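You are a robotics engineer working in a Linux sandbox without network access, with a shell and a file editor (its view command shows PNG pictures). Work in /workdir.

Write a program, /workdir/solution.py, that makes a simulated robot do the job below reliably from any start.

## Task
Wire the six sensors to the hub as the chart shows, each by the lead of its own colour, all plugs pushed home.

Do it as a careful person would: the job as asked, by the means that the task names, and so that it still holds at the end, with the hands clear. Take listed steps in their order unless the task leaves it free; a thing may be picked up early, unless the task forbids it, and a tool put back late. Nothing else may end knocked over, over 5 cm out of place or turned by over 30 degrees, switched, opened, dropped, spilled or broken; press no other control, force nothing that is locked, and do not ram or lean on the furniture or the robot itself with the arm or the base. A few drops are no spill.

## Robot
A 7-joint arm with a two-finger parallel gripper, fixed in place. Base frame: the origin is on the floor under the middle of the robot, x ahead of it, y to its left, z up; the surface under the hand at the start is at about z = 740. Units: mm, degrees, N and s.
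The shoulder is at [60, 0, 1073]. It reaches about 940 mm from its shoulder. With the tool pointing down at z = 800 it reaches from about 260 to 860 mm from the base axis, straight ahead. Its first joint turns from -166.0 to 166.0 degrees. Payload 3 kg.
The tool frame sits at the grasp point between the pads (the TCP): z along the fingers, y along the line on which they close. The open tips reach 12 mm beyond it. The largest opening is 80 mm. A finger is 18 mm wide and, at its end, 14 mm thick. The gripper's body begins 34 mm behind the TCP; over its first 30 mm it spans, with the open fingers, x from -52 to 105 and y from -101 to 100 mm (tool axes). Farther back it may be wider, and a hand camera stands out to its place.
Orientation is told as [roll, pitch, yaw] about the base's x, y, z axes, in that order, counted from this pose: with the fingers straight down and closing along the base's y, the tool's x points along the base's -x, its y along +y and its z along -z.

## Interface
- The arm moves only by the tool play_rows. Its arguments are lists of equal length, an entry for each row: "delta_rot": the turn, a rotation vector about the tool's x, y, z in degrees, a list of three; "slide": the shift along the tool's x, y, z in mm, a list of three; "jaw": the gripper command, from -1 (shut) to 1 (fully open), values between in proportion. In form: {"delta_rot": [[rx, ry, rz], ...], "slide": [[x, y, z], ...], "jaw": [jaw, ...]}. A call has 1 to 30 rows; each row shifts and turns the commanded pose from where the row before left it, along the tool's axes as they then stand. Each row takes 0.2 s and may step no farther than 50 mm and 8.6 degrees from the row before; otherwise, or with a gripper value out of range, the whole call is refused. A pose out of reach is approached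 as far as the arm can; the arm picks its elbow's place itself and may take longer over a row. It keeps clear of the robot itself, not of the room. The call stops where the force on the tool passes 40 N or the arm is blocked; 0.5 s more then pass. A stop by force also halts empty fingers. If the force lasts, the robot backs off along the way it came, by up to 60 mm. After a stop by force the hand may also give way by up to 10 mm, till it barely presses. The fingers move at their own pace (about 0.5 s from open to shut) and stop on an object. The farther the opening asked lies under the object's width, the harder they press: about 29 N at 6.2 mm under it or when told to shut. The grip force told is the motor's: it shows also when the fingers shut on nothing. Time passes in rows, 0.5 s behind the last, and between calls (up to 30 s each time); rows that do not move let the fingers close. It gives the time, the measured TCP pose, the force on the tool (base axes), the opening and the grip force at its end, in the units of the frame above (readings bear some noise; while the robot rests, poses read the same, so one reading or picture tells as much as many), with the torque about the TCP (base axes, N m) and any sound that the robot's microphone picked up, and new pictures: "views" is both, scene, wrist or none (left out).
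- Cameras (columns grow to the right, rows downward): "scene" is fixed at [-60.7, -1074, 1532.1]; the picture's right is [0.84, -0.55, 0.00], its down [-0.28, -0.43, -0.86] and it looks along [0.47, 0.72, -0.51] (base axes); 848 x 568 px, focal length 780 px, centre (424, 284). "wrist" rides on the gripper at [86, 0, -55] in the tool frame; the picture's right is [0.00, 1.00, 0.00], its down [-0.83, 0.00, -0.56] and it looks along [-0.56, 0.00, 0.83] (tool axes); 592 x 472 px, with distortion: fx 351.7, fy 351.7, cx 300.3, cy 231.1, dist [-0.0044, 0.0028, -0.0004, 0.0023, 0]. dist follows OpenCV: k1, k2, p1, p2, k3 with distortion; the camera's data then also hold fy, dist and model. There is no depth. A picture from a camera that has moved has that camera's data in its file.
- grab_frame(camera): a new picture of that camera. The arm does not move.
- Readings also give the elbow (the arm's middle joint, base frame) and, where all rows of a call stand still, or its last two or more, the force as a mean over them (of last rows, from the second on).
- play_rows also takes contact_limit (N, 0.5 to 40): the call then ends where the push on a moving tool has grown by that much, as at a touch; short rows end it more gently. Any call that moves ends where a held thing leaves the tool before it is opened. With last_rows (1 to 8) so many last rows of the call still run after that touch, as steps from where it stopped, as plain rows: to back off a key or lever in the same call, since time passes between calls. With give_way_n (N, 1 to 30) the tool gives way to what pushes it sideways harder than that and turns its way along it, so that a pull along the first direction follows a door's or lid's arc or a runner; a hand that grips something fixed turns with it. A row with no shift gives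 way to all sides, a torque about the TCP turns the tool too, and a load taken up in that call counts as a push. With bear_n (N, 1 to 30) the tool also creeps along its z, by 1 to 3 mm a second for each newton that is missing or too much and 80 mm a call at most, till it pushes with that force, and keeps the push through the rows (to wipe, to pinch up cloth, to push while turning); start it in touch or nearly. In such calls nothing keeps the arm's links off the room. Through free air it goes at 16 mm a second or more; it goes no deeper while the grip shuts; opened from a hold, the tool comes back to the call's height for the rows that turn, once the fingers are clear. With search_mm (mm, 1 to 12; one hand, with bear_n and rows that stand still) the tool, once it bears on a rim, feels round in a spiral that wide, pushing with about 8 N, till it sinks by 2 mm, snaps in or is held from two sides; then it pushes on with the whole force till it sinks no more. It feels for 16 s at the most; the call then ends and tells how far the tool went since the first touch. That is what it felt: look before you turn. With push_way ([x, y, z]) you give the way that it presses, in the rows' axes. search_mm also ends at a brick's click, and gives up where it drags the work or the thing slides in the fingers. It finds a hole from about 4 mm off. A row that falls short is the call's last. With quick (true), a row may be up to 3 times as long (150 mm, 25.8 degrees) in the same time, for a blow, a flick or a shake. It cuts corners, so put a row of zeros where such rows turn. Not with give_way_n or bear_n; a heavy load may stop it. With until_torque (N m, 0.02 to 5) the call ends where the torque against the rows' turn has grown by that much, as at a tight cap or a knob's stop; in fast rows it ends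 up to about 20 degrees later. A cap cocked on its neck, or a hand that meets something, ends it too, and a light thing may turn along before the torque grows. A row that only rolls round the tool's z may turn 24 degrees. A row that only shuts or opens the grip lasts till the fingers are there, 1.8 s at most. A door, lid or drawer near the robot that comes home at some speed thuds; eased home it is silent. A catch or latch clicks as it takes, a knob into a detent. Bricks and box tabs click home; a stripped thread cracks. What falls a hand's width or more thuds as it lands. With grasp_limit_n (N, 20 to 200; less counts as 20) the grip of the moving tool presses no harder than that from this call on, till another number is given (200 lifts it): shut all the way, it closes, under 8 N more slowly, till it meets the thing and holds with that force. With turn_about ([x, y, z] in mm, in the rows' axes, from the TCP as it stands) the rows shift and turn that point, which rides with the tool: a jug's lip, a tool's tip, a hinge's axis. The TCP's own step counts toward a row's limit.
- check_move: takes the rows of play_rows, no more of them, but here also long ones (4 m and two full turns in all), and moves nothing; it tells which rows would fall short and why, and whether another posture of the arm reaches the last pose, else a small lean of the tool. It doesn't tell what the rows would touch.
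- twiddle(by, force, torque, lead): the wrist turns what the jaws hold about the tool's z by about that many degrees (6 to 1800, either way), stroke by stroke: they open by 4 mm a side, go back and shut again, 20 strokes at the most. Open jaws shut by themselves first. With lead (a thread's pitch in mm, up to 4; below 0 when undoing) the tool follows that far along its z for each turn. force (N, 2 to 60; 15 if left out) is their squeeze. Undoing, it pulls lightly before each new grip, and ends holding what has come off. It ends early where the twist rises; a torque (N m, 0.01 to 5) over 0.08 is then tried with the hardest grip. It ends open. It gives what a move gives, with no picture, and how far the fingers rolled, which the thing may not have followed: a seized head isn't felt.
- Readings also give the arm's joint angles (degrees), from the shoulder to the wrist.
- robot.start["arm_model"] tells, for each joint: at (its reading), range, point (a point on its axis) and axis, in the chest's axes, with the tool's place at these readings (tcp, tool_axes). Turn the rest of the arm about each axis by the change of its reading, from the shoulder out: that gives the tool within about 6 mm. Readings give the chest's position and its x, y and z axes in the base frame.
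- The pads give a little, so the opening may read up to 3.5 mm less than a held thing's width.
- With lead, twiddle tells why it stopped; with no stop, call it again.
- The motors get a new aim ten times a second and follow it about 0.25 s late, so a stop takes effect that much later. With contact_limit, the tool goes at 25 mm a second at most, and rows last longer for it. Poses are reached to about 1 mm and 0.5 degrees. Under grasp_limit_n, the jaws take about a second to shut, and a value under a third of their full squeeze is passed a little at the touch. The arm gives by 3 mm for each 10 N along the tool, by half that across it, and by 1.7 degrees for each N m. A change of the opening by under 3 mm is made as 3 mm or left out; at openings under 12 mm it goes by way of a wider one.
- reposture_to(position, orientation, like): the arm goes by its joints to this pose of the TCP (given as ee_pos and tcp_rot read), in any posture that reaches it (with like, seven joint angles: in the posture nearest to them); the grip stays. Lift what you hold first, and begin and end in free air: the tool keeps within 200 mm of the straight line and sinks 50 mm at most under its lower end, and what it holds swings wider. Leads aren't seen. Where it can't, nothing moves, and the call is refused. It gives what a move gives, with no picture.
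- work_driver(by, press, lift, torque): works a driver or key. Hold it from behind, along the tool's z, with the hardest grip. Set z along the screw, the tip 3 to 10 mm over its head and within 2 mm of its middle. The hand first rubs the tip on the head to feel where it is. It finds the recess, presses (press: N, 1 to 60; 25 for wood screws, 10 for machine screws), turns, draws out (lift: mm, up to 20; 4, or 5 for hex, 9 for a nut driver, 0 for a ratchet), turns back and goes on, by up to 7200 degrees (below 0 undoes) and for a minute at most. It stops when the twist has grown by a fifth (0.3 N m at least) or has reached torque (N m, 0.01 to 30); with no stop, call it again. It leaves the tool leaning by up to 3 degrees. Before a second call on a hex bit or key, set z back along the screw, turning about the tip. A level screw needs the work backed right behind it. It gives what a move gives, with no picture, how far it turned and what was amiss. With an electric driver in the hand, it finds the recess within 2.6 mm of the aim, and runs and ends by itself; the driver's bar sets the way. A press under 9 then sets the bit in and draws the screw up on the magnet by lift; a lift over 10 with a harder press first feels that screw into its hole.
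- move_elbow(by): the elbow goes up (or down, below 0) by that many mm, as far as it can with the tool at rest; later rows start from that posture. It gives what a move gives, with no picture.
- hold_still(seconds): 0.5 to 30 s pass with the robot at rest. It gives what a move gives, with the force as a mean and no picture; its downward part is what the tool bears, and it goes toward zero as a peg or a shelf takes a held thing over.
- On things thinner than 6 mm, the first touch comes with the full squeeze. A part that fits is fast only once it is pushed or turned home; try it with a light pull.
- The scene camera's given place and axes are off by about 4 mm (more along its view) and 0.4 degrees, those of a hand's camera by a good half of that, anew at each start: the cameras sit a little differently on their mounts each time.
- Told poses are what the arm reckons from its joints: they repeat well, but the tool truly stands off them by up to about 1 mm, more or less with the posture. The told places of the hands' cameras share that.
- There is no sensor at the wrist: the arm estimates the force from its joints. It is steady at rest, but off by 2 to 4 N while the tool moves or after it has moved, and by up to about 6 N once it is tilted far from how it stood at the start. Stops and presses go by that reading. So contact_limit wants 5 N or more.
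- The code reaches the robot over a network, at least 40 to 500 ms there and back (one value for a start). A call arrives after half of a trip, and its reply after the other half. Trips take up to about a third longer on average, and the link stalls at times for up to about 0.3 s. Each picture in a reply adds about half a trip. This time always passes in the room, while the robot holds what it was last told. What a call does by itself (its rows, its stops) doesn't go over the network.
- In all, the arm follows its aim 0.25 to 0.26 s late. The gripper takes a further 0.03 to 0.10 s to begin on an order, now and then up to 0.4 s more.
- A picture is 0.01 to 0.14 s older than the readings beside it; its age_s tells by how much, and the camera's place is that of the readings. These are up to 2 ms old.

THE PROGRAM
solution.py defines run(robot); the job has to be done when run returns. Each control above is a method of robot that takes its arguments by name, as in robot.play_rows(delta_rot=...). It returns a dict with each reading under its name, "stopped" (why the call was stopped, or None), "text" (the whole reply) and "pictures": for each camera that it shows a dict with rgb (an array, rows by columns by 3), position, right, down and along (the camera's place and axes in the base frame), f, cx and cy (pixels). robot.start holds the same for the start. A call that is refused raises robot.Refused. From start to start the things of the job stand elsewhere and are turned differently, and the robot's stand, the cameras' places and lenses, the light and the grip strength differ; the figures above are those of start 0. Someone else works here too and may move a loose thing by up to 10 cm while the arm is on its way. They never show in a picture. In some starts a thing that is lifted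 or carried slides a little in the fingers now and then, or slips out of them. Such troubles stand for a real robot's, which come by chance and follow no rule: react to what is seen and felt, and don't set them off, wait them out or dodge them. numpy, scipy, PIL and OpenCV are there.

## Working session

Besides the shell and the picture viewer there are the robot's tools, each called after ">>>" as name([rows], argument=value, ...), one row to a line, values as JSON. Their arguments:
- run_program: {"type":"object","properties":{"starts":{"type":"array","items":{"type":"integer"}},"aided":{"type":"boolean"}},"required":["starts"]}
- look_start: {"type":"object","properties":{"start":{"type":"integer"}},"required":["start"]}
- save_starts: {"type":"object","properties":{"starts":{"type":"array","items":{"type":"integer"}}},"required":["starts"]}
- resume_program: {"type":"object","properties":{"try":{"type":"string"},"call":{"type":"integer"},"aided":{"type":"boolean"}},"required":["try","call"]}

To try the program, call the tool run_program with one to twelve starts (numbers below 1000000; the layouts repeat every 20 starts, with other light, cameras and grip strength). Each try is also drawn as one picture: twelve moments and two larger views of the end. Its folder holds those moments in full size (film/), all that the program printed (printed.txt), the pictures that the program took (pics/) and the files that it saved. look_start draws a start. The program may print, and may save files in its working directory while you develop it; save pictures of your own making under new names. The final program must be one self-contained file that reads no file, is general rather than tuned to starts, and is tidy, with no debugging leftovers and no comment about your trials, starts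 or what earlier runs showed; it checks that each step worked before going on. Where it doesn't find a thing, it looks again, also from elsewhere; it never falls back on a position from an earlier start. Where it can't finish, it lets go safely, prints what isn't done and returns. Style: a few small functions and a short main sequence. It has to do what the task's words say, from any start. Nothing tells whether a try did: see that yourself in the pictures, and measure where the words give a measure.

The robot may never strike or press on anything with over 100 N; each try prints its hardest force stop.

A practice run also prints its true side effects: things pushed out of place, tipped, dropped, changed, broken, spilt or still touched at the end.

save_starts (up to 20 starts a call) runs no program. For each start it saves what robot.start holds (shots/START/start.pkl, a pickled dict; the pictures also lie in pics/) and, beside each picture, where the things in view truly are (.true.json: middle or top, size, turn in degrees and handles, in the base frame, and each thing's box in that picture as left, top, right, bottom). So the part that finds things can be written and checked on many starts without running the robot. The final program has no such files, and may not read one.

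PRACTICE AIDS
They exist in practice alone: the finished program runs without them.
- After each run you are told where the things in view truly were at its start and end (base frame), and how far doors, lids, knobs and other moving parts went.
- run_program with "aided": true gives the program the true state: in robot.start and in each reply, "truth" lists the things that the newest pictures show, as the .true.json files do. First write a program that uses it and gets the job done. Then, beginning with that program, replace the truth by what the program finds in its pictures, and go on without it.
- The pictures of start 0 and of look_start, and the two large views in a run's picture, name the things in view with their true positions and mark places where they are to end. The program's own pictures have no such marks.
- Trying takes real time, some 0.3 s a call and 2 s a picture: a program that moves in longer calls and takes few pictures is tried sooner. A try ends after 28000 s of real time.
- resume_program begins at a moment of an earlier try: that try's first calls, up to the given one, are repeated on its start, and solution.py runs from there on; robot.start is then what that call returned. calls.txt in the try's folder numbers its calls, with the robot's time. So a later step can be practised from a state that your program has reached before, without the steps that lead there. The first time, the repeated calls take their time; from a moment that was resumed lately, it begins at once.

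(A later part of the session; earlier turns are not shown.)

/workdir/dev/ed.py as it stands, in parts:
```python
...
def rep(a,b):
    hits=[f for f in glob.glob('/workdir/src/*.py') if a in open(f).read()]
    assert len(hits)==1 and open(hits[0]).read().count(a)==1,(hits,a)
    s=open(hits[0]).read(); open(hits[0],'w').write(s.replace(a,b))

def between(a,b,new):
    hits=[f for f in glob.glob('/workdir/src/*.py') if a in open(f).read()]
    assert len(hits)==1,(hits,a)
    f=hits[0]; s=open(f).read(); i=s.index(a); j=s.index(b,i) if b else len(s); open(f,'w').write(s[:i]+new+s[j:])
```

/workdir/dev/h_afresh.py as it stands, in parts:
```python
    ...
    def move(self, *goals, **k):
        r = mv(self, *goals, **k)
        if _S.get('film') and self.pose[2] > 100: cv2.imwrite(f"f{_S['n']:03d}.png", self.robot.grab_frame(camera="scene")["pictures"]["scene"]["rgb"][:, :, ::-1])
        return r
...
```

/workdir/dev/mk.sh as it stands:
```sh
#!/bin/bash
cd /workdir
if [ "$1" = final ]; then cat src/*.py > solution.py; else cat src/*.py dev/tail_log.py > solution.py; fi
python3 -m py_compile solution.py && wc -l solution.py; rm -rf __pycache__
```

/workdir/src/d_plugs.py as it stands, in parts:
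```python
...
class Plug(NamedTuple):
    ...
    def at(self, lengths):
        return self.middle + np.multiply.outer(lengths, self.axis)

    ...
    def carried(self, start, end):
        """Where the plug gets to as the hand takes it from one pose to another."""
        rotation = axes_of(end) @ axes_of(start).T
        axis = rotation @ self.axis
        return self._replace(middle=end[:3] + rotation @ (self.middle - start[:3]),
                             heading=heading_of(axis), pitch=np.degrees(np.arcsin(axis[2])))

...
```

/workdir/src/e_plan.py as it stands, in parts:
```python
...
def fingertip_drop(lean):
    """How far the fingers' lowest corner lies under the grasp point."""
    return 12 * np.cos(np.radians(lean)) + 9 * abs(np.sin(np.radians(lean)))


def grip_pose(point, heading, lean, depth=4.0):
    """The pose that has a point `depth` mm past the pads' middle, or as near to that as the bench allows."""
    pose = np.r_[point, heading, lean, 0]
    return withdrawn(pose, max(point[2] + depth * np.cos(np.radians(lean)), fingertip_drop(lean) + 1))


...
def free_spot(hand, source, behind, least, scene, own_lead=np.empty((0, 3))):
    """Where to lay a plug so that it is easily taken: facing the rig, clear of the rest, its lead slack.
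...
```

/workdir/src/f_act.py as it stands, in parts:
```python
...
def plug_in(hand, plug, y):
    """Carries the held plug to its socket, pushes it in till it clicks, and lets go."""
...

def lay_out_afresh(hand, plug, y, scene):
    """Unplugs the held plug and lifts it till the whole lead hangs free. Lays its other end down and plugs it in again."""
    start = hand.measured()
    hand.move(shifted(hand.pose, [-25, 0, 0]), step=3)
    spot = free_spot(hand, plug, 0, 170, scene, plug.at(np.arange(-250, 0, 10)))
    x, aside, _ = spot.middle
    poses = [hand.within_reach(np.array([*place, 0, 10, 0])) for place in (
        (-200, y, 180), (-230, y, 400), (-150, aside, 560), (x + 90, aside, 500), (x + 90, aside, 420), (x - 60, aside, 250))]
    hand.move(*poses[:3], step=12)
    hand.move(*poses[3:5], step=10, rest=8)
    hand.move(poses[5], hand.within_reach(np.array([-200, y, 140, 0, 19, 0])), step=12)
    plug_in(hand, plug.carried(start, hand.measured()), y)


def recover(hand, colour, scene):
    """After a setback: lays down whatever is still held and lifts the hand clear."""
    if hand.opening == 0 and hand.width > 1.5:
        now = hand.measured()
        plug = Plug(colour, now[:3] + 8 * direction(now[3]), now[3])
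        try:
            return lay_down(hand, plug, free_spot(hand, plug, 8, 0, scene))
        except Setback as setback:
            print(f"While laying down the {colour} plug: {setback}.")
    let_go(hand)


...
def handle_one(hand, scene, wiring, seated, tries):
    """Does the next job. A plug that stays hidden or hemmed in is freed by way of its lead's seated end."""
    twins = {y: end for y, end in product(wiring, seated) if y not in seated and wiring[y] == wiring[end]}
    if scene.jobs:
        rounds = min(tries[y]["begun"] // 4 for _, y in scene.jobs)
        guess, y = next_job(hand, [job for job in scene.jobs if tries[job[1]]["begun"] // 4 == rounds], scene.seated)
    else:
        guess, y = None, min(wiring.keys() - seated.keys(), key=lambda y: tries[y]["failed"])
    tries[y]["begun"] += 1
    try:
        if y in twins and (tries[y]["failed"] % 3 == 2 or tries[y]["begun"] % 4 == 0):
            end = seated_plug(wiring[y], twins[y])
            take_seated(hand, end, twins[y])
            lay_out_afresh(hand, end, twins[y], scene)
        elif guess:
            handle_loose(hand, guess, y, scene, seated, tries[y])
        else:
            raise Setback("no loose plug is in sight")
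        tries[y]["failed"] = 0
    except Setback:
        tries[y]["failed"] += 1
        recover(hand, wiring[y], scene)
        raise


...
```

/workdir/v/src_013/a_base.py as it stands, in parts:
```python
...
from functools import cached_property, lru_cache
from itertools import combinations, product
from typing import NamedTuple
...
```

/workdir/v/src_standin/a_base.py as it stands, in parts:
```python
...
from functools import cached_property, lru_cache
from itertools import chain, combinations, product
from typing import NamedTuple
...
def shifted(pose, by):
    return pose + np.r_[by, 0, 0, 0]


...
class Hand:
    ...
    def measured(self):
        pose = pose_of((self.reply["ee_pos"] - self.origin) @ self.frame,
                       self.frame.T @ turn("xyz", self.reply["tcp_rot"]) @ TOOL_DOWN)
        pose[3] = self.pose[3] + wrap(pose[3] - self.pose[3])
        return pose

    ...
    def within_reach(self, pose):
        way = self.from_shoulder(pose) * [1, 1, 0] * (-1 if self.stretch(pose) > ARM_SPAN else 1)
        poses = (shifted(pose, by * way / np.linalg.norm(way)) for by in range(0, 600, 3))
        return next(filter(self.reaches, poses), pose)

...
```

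```bash
cd /workdir && cat src/c_chart.py src/d_plugs.py; cat dev/tail_log.py; cat dev/ed.py; cat dev/lg.sh
```

```text
def number_boxes(grey):
    """The outlines of the chart's six dark boxes, which stand evenly in a column; or None."""
    dark = np.uint8(cv2.GaussianBlur(grey, (0, 0), 0.8) < 0.55 * cv2.dilate(cv2.blur(grey, (5, 5)), disc(41)))
    _, gaps, stats, _ = cv2.connectedComponentsWithStats(1 - cv2.morphologyEx(dark, cv2.MORPH_CLOSE, np.ones((1, 13))))
    solid = np.uint8((gaps == 0) | (stats[gaps, cv2.CC_STAT_AREA] < 400))
    outlines, _ = cv2.findContours(cv2.morphologyEx(solid, cv2.MORPH_OPEN, np.ones((11, 5))),
                                   cv2.RETR_LIST, cv2.CHAIN_APPROX_NONE)
    boxes = []
    for outline in outlines:
        middle, sides, _ = cv2.minAreaRect(outline)
        area = cv2.contourArea(outline)
        if 250 < area < 4000 and area > 0.65 * np.prod(sides) and 1.3 < max(sides) / min(sides) < 2.6:
            boxes.append((middle[1], middle[0], cv2.convexHull(outline)))
    for column in combinations(sorted(boxes, key=lambda box: box[:2])[:16], 6):
        steps = np.diff([box[:2] for box in column], axis=0)
        if np.abs(np.diff(steps, axis=0)).max() < 0.15 * steps[:, 0].min():
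            return [box[2] for box in column]
    return None


def glyph(ink):
    """A figure brought to a standard place, size and strength."""
    moments = cv2.moments(ink)
    mass = moments["m00"] + 1e-9
    size = np.sqrt(moments["mu02"] / mass) / 7
    to_ink = [[size, 0, moments["m10"] / mass - 12 * size], [0, size, moments["m01"] / mass - 16 * size]]
    shape = cv2.warpAffine(ink, np.array(to_ink), (25, 33), flags=cv2.INTER_LINEAR | cv2.WARP_INVERSE_MAP)
    shape = cv2.GaussianBlur(shape, (0, 0), 1).ravel() - shape.mean()
    return shape / (np.linalg.norm(shape) + 1e-9)


def drawn_digit(port):
    ink = np.zeros((70, 50), np.float32)
    cv2.polylines(ink, [np.int32(np.reshape(DIGIT_STROKES[port], (-1, 2)) * 2.5 + 10)], False, 1, 9)
    return glyph(cv2.GaussianBlur(ink, (0, 0), 2))


def chart_in(view):
    """The hub port for each colour, if the whole chart can be read in this picture; or None."""
    grey = view.rgb.max(2)
    boxes = number_boxes(grey)
    if boxes is None:
        return None
    shapes = [cv2.moments(box) for box in boxes]
    middles = np.array([(shape["m10"] / shape["m00"], shape["m01"] / shape["m00"]) for shape in shapes])
    figures, colours = [], []
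    for shape, middle, down in zip(shapes, middles, -np.gradient(middles, axis=0)):
        slope = (shape["mu11"] - shape["mu02"] * down[0] / down[1]) / shape["mu20"]
        right = -np.array([1, slope]) * np.sqrt(12 * shape["mu20"] / shape["m00"]) / BOX_WIDTH
        rows, columns = np.mgrid[-30:31, -30:31] / 100
        patch = sample(np.float32(grey), middle + rows[..., None] * down + columns[..., None] * right)
        figures.append(glyph(np.maximum(patch - (0.65 * patch.min() + 0.35 * patch.max()), 0)))
        line = middle + rows[..., None] * down + (columns[..., None] - 1.2) * right
        shares = {colour: sample(view.masks[colour], line).mean() for colour in HUES}
        colours.append(max(shares, key=shares.get) if max(shares.values()) > 0.03 else "white")
    likeness = np.array(figures) @ np.array([drawn_digit(port) for port in PORT_Y]).T
    rows, ports = linear_sum_assignment(likeness, maximize=True)
    if len(set(colours)) < 6 or likeness[rows, ports].min() < 0.7:
        return None
    return {colour: int(port) + 1 for colour, port in zip(colours, ports)}


def read_chart(hand):
    for y, back, height in ((-70, 130, 320), (0, 170, 380), (-150, 110, 300), (40, 120, 320), (-220, 150, 360)):
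        if chart := chart_in(hand.look_at((0, y), back, height, lean=26)):
            return chart
    raise Setback("the chart could not be read")


# ---------------------------------------------------------------- plugs and cables

class Plug(NamedTuple):
    colour: str
    middle: np.ndarray
    heading: float
    pitch: float = 0.0
    quality: float = 0.0

    @property
    def axis(self):
        return direction(self.heading, self.pitch)

    @property
    def frame(self):
        return turn("ZY", [self.heading, -self.pitch])

    @property
    def spine(self):
        return self.at(np.arange(-14, 20, 4))

    @property
    def hull(self):
        ring = 8.3 * direction(90, np.arange(0, 360, 30)) @ self.frame.T
        return (self.at([BARREL_REAR - 1, PLUG_SEAT])[:, None] + ring).reshape(-1, 3)

    def at(self, lengths):
        return self.middle + np.multiply.outer(lengths, self.axis)

    def distance(self, points, first=PLUG_TAIL, last=PLUG_SEAT):
        """From the points to a stretch of the plug's axis."""
        return np.linalg.norm(points - self.at(np.clip((points - self.middle) @ self.axis, first, last)), axis=-1)

    def carried(self, start, end):
        """Where the plug gets to as the hand takes it from one pose to another."""
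        rotation = axes_of(end) @ axes_of(start).T
        axis = rotation @ self.axis
        return self._replace(middle=end[:3] + rotation @ (self.middle - start[:3]),
                             heading=heading_of(axis), pitch=np.degrees(np.arcsin(axis[2])))

    def squared(self, pose):
        """The plug as fingers that shut on it at this pose leave it: midway between them and along their pads."""
        point, across = self.at((pose[:3] - self.middle) @ self.axis), direction(pose[3] + 90)
        skew = wrap(2 * (self.heading - pose[3])) / 2
        return self.carried(np.r_[point, skew, 0, 0], np.r_[point + across * ((pose[:3] - point) @ across), 0, 0, 0])

    def nudged(self, by):
        """The plug moved by (ahead, left, up, heading, pitch)."""
        return self._replace(middle=self.middle + self.frame @ by[:3],
                             heading=self.heading + by[3], pitch=self.pitch + by[4])


def seated_plug(colour, y, proud=0.0):
    return Plug(colour, np.array([-PLUG_SEAT - proud, y, SOCKET_Z]), 0.0)


def outline(plug, eye):
    """Points on the edge of the coloured barrel as seen from the eye, and the edge's tangents."""
    axis, sight = plug.axis, eye - plug.at(BARREL_REAR)
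    near = sight - axis * (sight @ axis)
    rim = np.arccos(min(1, PLUG_RADIUS / np.linalg.norm(near)))
    near /= np.linalg.norm(near)
    side = np.cross(axis, near)
    shoulder = np.linspace(rim + 0.2, 2.4, 5)
    angles = np.r_[[rim] * 8, np.radians(np.linspace(6, 66, 6)), shoulder if sight @ axis < 0 else np.pi - shoulder]
    lengths = np.tile(np.r_[np.linspace(-14, 4, 8), [BARREL_FRONT] * 6, [BARREL_REAR] * 5], 2)
    angles = np.r_[angles, -angles][:, None]
    points = plug.at(lengths) + PLUG_RADIUS * (np.cos(angles) * near + np.sin(angles) * side)
    return points, np.where(np.abs(angles) == rim, axis, np.cos(angles) * side - np.sin(angles) * near)


def find_edges(view, image, plug, reach):
    """For each outline point: the nearby pixel where the colour ends, the normal there, and a weight."""
    points, tangents = outline(plug, view.eye)
    pixels = view.project(points)
    normals = (view.project(points + 0.1 * tangents) - pixels)[:, ::-1] * [1, -1]
    outward = np.sum(normals * (pixels - pixels.mean(0)), 1, keepdims=True)
    normals *= np.copysign(1, outward) / (np.linalg.norm(normals, axis=1, keepdims=True) + 1e-9)
    steps = np.linspace(-1, 1, 41)
    tried = pixels + np.multiply.outer(steps * (1 + reach * view.scale(plug.middle)), normals)
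    drop = sample(image, tried - 1.2 * normals) - sample(image, tried + 1.2 * normals)
    best = np.argmax(drop * (1 - 0.5 * steps[:, None] ** 2), 0), np.arange(len(pixels))
    level = np.median(sample(image, (pixels + pixels.mean(0)) / 2))
    return tried[best], normals, np.clip(drop[best] / (0.07 * level + 3) - 0.6, 0, 1)


def fit_plug(views, guess, slack, reaches=(3, 2, 1.2, 0.7)):
    """Fits the barrel's outline to the pictures. `slack` is how far off the guess may be, as in Plug.nudged."""
    images = [view.contrast(guess.colour, view.project(guess.at(np.arange(-13, 4)))) for view in views]
    change = np.zeros(5)

    def gaps(x):
        plug = guess.nudged(x)
        return np.concatenate([np.sum((view.project(outline(plug, view.eye)[0]) - pixels) * normals, 1)
                               for view, (pixels, normals, _) in zip(views, edges)])

    for reach in reaches:
        edges = [find_edges(view, image, guess.nudged(change), reach) for view, image in zip(views, images)]
        weights = np.concatenate([weight for _, _, weight in edges])
        change = least_squares(lambda x: np.r_[np.arcsinh(gaps(x)) * weights, 1.5 * x / slack], change, max_nfev=8).x
    return guess.nudged(change)._replace(quality=np.mean(weights * (np.abs(gaps(change)) < 1.3)))


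def barrel_ends(view, plug, shifts):
    """For a plug seen from behind, and each shift of it: how clearly its barrel's rear and front rims show."""
    body = np.log(8 + view.contrast(plug.colour, view.project(plug.at([BARREL_REAR]))))
    tint = view.smooth @ np.float32(CONTRAST.get(plug.colour, CONTRAST["blue"])) / (view.smooth.sum(2) + 30)
    body, tint = (2 * body, 30 * tint) if plug.colour == "white" else (body, np.log(np.clip(tint, 0.05, 0.25)))
    for image, length, angles in ((body, BARREL_REAR, np.r_[-55:10:8, 175:240:8]), (tint, BARREL_FRONT, np.r_[40:141:6])):
        centres = (plug.at(length) + shifts @ plug.frame.T)[:, None]
        inside, outside = (sample(image, view.project(centres + (PLUG_RADIUS + off) * direction(90, angles) @ plug.frame.T))
                           for off in (-0.5, 0.5))
        yield np.tanh(inside - outside).mean(1)


def votes(view, colour, middles, axes):
    """The probes' votes for plugs with these middles and axes; they sum to 1 for a plug in plain view."""
    middles, axes = middles[..., None, :], axes[..., None, :]
    sides = np.cross(axes, view.eye - middles)
    sides /= np.linalg.norm(sides, axis=-1, keepdims=True) + 1e-9
    points = middles + PROBES[:, :1] * axes + PROBES[:, 1:2] * sides + PROBES[:, 2:3] * np.cross(sides, axes)
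    return view.evidence(colour, points) * PROBES[:, 3] / np.abs(PROBES[:, 3]).sum()


def likeness(views, colour, middles, axes):
    """The views' mean vote. Bare bench where the plug should be counts double."""
    cast = np.array([votes(view, colour, middles, axes) for view in views])
    return (cast + np.minimum(cast, 0) * (PROBES[:, 3] > 0)).sum(-1).mean(0)


def gainsaid(view, plug):
    """Whether the picture shows that the plug is not there."""
    return np.minimum(votes(view, plug.colour, plug.middle, plug.axis), 0).sum() < -0.33


def plug_near(views, colour, core):
    """The likeliest plug whose barrel is about here; from a single view, one that lies flat."""
    solid = len(views) > 1
    ways = grid(np.arange(-180, 180, 6), np.arange(-60, 61, 10) if solid else [0])
    shifts = grid(*[np.arange(-4.5, 5, 1.5)] * 2, np.arange(-4.5, 5, 1.5) if solid else [0])
    axes = direction(*ways.T)
    for _ in range(3):
        buried = np.maximum(-core[2] - np.minimum(31 * axes[:, 2], -21 * axes[:, 2]), 0)
        way = np.argmax(likeness(views, colour, core + 5 * axes, axes) - np.abs(ways[:, 1]) / 600 - buried / 20)
        scores = likeness(views, colour, core + shifts + 5 * axes[way], axes[way])
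        core = core + shifts[np.argmax(scores - np.linalg.norm(shifts, axis=1) / 500)]
    plug = Plug(colour, core + 5 * axes[way], *ways[way])
    return fit_plug(views, plug, [4, 4, 4, 15, 15] if solid else [4, 4, 0.3, 15, 1]) if scores.max() > 0.3 else plug


def blank_out(views, plug):
    """Keeps a known plug from being found again, or its metal from being taken for white."""
    for view, colour in product(views, (plug.colour, "white")):
        view.blank(view.signs[colour], plug.hull)


def find_plugs(views, colour, points):
    """The plugs among these points of one colour."""
    around, plugs, doubtful = 4.5 * direction(np.arange(0, 360, 30)), [], []

    def rating(plug):
        return (2 * likeness(views, colour, plug.middle, plug.axis) + plug.quality) / 3

    def accept(plug):
        plugs.append(plug._replace(heading=wrap(plug.heading), quality=rating(plug)))
        blank_out(views, plug)

    for _ in range(8):
        bulk = np.mean([view.evidence(colour, points[:, None] + around).mean(1) for view in views], 0)
        points = points[np.argsort(-bulk)[:np.sum(bulk > 0.4)]]
        if not len(points):
            break
        apart = np.linalg.norm(points - points[0], axis=1)
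        plug, points = plug_near(views, colour, points[:40][apart[:40] < 12].mean(0)), points[apart > 8]
        (accept if rating(plug) > 0.8 else doubtful.append)(plug)
    for plug in sorted(doubtful, key=rating, reverse=True):
        if rating(plug) > 0.5:
            accept(plug)
    return plugs


def distinct(plugs):
    """The plugs, best seen first, without second sightings."""
    kept = []
    for plug in sorted(plugs, key=lambda plug: -plug.quality):
        if all(other.distance(plug.middle) > 10 for other in kept):
            kept.append(plug)
    return kept


def loose_plugs(views, colour):
    bench = grid(np.arange(-400, -5, 2), np.arange(-560, 561, 2), [PLUG_RADIUS])
    plugs = []
    for view in views:
        near = bench[np.abs(bench[:, 1] - 1.15 * view.eye[1]) < 215]
        plugs += find_plugs([view], colour, near[view.evidence(colour, near) > 0.5])
    return distinct(plugs)


def away_from(line, points, margin):
    """The points that are clear of a line of points. Heights count for less, being less sure."""
    squash = np.array([1, 1, 0.45])
    return points[cKDTree(line * squash).query(points * squash)[0] > margin]


def lengths_along(line):
    return np.r_[0, np.cumsum(np.linalg.norm(np.diff(line, axis=0), axis=1))]


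def trace_cable(plug, points):
    """Follows the cable from the plug's tail through the points of its colour; past a kink or a gap, to the next new ones."""
    path, way = [plug.at(PLUG_TAIL)], -plug.axis
    points = away_from(plug.spine, points, 11)
    while lengths_along(path)[-1] < 165:
        ahead = path[-1] + 5 * way
        near = points[np.linalg.norm((points - ahead) * [1, 1, 0.6], axis=1) < 5]
        if len(near):
            path.append(near.mean(0) - way * ((near.mean(0) - ahead) @ way))
        else:
            points = away_from(path, points, 7)
            gaps = np.linalg.norm(points - ahead, axis=1)
            if np.sum(gaps < 40) < 8:
                break
            path.append(points[np.linalg.norm(points - points[np.argsort(gaps)[4]], axis=1) < 5].mean(0))
        way = way + (path[-1] - path[-2]) / (5 if len(near) else 2)
        way /= np.linalg.norm(way)


class Site(NamedTuple):
    """A plug, its cable's course, and points around it: of the rest of its lead, of all other cable, and of other plugs."""
    plug: Plug
    cable: np.ndarray
    own_lead: np.ndarray
    other_cables: np.ndarray
    other_plugs: np.ndarray

    @property
    def behind(self):
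        """How far along the lead each point of the cable is from the plug's middle."""
        return lengths_along(self.cable) - PLUG_TAIL


def matter_in(views, centre):
    """The points round a spot that two views give each colour, and those of the bench that they leave unseen."""
    span = np.arange(-170, 171, 2.0)
    space = grid(centre[0] + span[centre[0] + span < -4], centre[1] + span, np.arange(CABLE_RADIUS, 66, 2.5))
    for view in views:
        pixels = view.project(space)
        space = space[(sample(np.max(list(view.masks.values()), 0), pixels) > 0) | ~view.shows(pixels)]
    bench = grid(centre[0] + 1.4 * span[::3], centre[1] + 1.4 * span[::3], [2 * CABLE_RADIUS])
    seen = (sum(view.shows(view.project(bench)) for view in views) > 1) & (np.abs(bench - centre).max(1) < span[-1])
    matter = {colour: space[sum(view.evidence(colour, space) for view in views) > 1.9] for colour in COLOURS}
    return matter, bench[~seen & (bench[:, 0] < 0)]


def site_in(views, guess, centre, seated):
    matter, unseen = matter_in(views, centre)
    for plug in seated:
        blank_out(views, plug)
    plugs = [plug for colour in COLOURS for plug in find_plugs(views, colour, matter[colour])]
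    plugs.sort(key=lambda plug: (plug.colour != guess.colour, guess.distance(plug.middle)))
    if not plugs or plugs[0].colour != guess.colour or guess.distance(plugs[0].middle) > 55:
        raise Setback(f"the {guess.colour} plug is not where it was seen")
    for shiny in plugs + seated:
        matter["white"] = matter["white"][shiny.distance(matter["white"], BARREL_FRONT, 20) > 11]
    plug, cable = plugs[0], trace_cable(plugs[0], matter[guess.colour])
    matter[plug.colour] = away_from(plug.at(np.arange(-22, 22, 2)), away_from(cable, matter[plug.colour], 6), 11)
    others = np.reshape([other.spine for other in plugs[1:] + seated], (-1, 3))
    return Site(plug, cable, matter[plug.colour][::4], np.vstack([*matter.values(), unseen]), others)


def inspect(hand, guess, seated, variant):
    """Looks at a plug from three sides."""
    centre = np.minimum(guess.at(-30), [-60, np.inf, 0])
    swing = (0, 20, -20)[variant % 3]
    stands = ((110, 190, swing - 55, 0), (150, 135, swing, 16), (110, 190, swing + 55, 0))
    return site_in([hand.look_at(centre, *stand) for stand in stands], guess, centre, seated)




# ======== development logging
import pickle, time, traceback, functools
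np.set_printoptions(precision=1, suppress=True, linewidth=200)
_LOG = open("log.txt", "w"); _S = dict(n=0, hand=None, v=0, truth=None)
def _log(*a):
    print(f"[{_S['n']} t{_S['hand'].reply['t']:.0f}]" if _S['hand'] else '', *a, file=_LOG, flush=True)
def _pl(p):
    return f"{p.colour}{p.middle} h{p.heading:.1f} p{p.pitch:.1f} q{p.quality:.2f}"
def _true(p):
    h = _S['hand']; T = _S['truth'] or []
    c = [((np.array(t['centre']) - h.origin) @ h.frame, t) for t in T if t['name'] == p.colour + ' plug']
    if not c: return ''
    m, t = min(c, key=lambda x: np.linalg.norm(x[0] - p.middle))
    return f" TRUE d{m - p.middle} h{(t.get('yaw', 0) - np.degrees(np.arctan2(h.frame[1, 0], h.frame[0, 0]))) % 180 - 90:.0f} t{t.get('tilt')}"
def _wrap(name, after=None, before=None, owner=None):
    f = getattr(owner, name) if owner else globals().get(name)
    if f is None: return
    def g(*a, **k):
        if before: before(*a, **k)
        t = time.process_time(); r = f(*a, **k)
        _S['dt'] = time.process_time() - t
        if after: after(r, *a, **k)
        return r
    setattr(owner, name, g) if owner else globals().__setitem__(name, g)
def _played(r, h, path, options):
    _S['n'] += 1; _S['hand'] = h; R = h.reply
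    if _S['n'] == 1: _log(R.keys(), time.strftime('%X'))
    if R.get('truth'): _S['truth'] = R['truth']
    if R['stopped'] or R.get('heard') or np.linalg.norm(R['contact_force']) > 7 or 'contact_limit' in options or 'out of reach' in R['text'] or abs(R['joint angles'][4]) > 80 or np.abs(h.measured() - path[-1]).max() > 3.5:
        _log('    play goal', path[-1], 'off', h.measured() - path[-1], 'F', np.array(R['contact_force']) @ h.frame, 'w', h.width, (R['stopped'] or '')[11:75].replace('the force on the tool','F'), R.get('heard') or '', 'elb', round(R['elbow'][2]), 'SHORT' if 'out of reach' in R['text'] else '', R['joint angles'] if abs(R['joint angles'][4]) > 80 or 'out of reach' in R['text'] else '')
def _viewed(r, v, *a, **k):
    v.id = _S['v']; _S['v'] += 1
    d = dict(v.__dict__); d['rgb'] = cv2.imencode('.png', v.rgb)[1]; d['call'] = _S['n']; d['truth'] = _S['truth']
    if _S['hand']: d['pose'] = _S['hand'].measured(); d['origin'] = _S['hand'].origin; d['frame'] = _S['hand'].frame
    pickle.dump(d, _VF); _VF.flush()
_VF = open('views.pkl', 'wb')
_wrap('_play', _played, owner=Hand)
_wrap('__init__', _viewed, owner=View)
_wrap('find_rig', lambda r, h: _log('rig', h.origin, np.degrees(np.arctan2(h.frame[1, 0], h.frame[0, 0])).round(2), 'mount', h.mount))
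_wrap('chart_in', lambda r, v: _log('chart v', v.id, r))
_wrap('survey', lambda r, *a: _log(f"SURVEY v{_S['v']-1} dt{_S['dt']:.1f}", ' '.join(f"{p.colour[0]}{y}({p.middle[0]:.0f},{p.middle[1]:.0f},{p.heading:.0f})" for p, y in r[0])))
_wrap('next_job', lambda r, *a: _log(f"JOB dt{_S['dt']:.1f}", _pl(r[0]), '->', r[1]))
_wrap('site_in', lambda r, vs, *a: _log(f"  site v{vs[0].id} dt{_S['dt']:.1f}", _pl(r.plug), _true(r.plug), len(r.cable), len(r.other_cables), len(r.other_plugs)))
_wrap('best_grip', lambda r, *a: _log(f"  grip dt{_S['dt']:.1f} cost{r.cost:.1f}", r.pose, round(r.opening), r.for_plugging, r.landing))
_wrap('take', lambda r, h, *a: _log(f"  took v{_S['v']-1} w", h.width))
_wrap('plug_in_fingers', lambda r, h, v, e: _log(f"  held v{v.id} dt{_S['dt']:.1f}", _pl(r), 'exp d', e.middle - r.middle, f"h{e.heading:.1f} p{e.pitch:.1f}", _true(r), 'w', h.width))
_wrap('plug_in', lambda r, h, p, y: _log('  HOME', p.colour, y))
_wrap('lay_down', lambda r, h, p, *a: _log('  LAID', p.colour, h.pose))
_wrap('free_spot', lambda r, *a: _log(f"  spot dt{_S['dt']:.1f}", r.middle[:2], round(r.heading)))
_wrap('seated_plugs', lambda r, *a: _log(f"SEATS v{_S['v']-1}", ' '.join(f"{p.colour[0]}{y}:{-16-p.middle[0]:.1f}" + (f"(q{p.quality:.2f})" if p.quality < .85 else '') for y, p in sorted(r.items()))))
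_wrap('start_in_hole', lambda r, h, home, d: r is home or _log('  SEARCH', (r - home)[1:3], (h.measured() - home)[0].round(1)))
_wrap('untwist', lambda r, h: _log('UNTWIST', h.reply['joint angles']), owner=Hand)
_wrap('take_seated', lambda r, h, p, y: _log('  SEATED-GRIP', p.colour, y))
_wrap('lay_out_afresh', None, lambda h, p, y, s: _log('AFRESH', p.colour, y))
_print = print
def print(*a, **k):
    if 'file' not in k: _log('>>', *a)
    if 'file' in k or not str(a[0]).startswith('seat'): _print(*a, **k)
_run = run
def run(robot):
    try: _run(robot)
    except Exception: _log(traceback.format_exc()); raise
import glob
def rep(a,b):
    hits=[f for f in glob.glob('/workdir/src/*.py') if a in open(f).read()]
    assert len(hits)==1 and open(hits[0]).read().count(a)==1,(hits,a)
    s=open(hits[0]).read(); open(hits[0],'w').write(s.replace(a,b))

def between(a,b,new):
    hits=[f for f in glob.glob('/workdir/src/*.py') if a in open(f).read()]
    assert len(hits)==1,(hits,a)
    f=hits[0]; s=open(f).read(); i=s.index(a); j=s.index(b,i) if b else len(s); open(f,'w').write(s[:i]+new+s[j:])
#!/bin/bash
# compact log: drops surveys and uneventful moves
d=$(ls -d /workdir/runs/*_start$1 2>/dev/null | tail -1); [[ $1 == *_* ]] && d=/workdir/runs/$1
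grep -v "SURVEY\|dict_keys\|  took" $d/log.txt | awk '!(/play goal/ && / w 2[0-9.]+   elb/)' | sed -E 's/ dt[0-9.]+//; s/ +/ /g; s/\[ /[/g; s/ \]/]/g; s/\. / /g; s/play goal //; s/ t[0-9]+\]/]/; s/F changed by as much as was asked;?/LIM/; s/Trying again: //' | cut -c1-${2:-170}
```

```bash
cd /workdir/dev && cat > e1.py <<'EOF'
from ed import *
between('def lay_out_afresh(', 'def recover(', '''def lay_out_afresh(hand, plug, y, other_y, scene):
    """Unplugs the held plug and lifts it till the lead hangs free. Lays the other end down toward its socket, and plugs in again."""
    def holding(*places):
        return [hand.within_reach(np.array([*place, 0, 10, 0])) for place in places]

    start = hand.measured()
    hand.move(shifted(hand.pose, [-25, 0, 0]), step=3)
    hand.move(*holding((-170, y, 180), (-190, y, 400), (-150, y + np.copysign(130, other_y - y), 560)), step=12)
    x, aside, _ = free_spot(hand, plug, 0, 170, scene, plug.at(np.arange(-250, 0, 10))).middle
    hand.move(*holding((x + 90, aside, 500), (x + 90, aside, 420)), step=10, rest=8)
    hand.move(*holding((x - 60, aside, 250), (-200, y, 140)), step=12)
    plug_in(hand, plug.carried(start, hand.measured()), y)


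''')
rep('lay_out_afresh(hand, end, twins[y], scene)','lay_out_afresh(hand, end, twins[y], y, scene)')
rep('fingertip_drop(lean) + 1))','fingertip_drop(lean) + 1.4))')
rep('from itertools import chain, combinations, product','from itertools import combinations, product')
EOF
python3 e1.py && cd .. && dev/mk.sh && cp -r src v/src_015
```

```text
1316 solution.py
```

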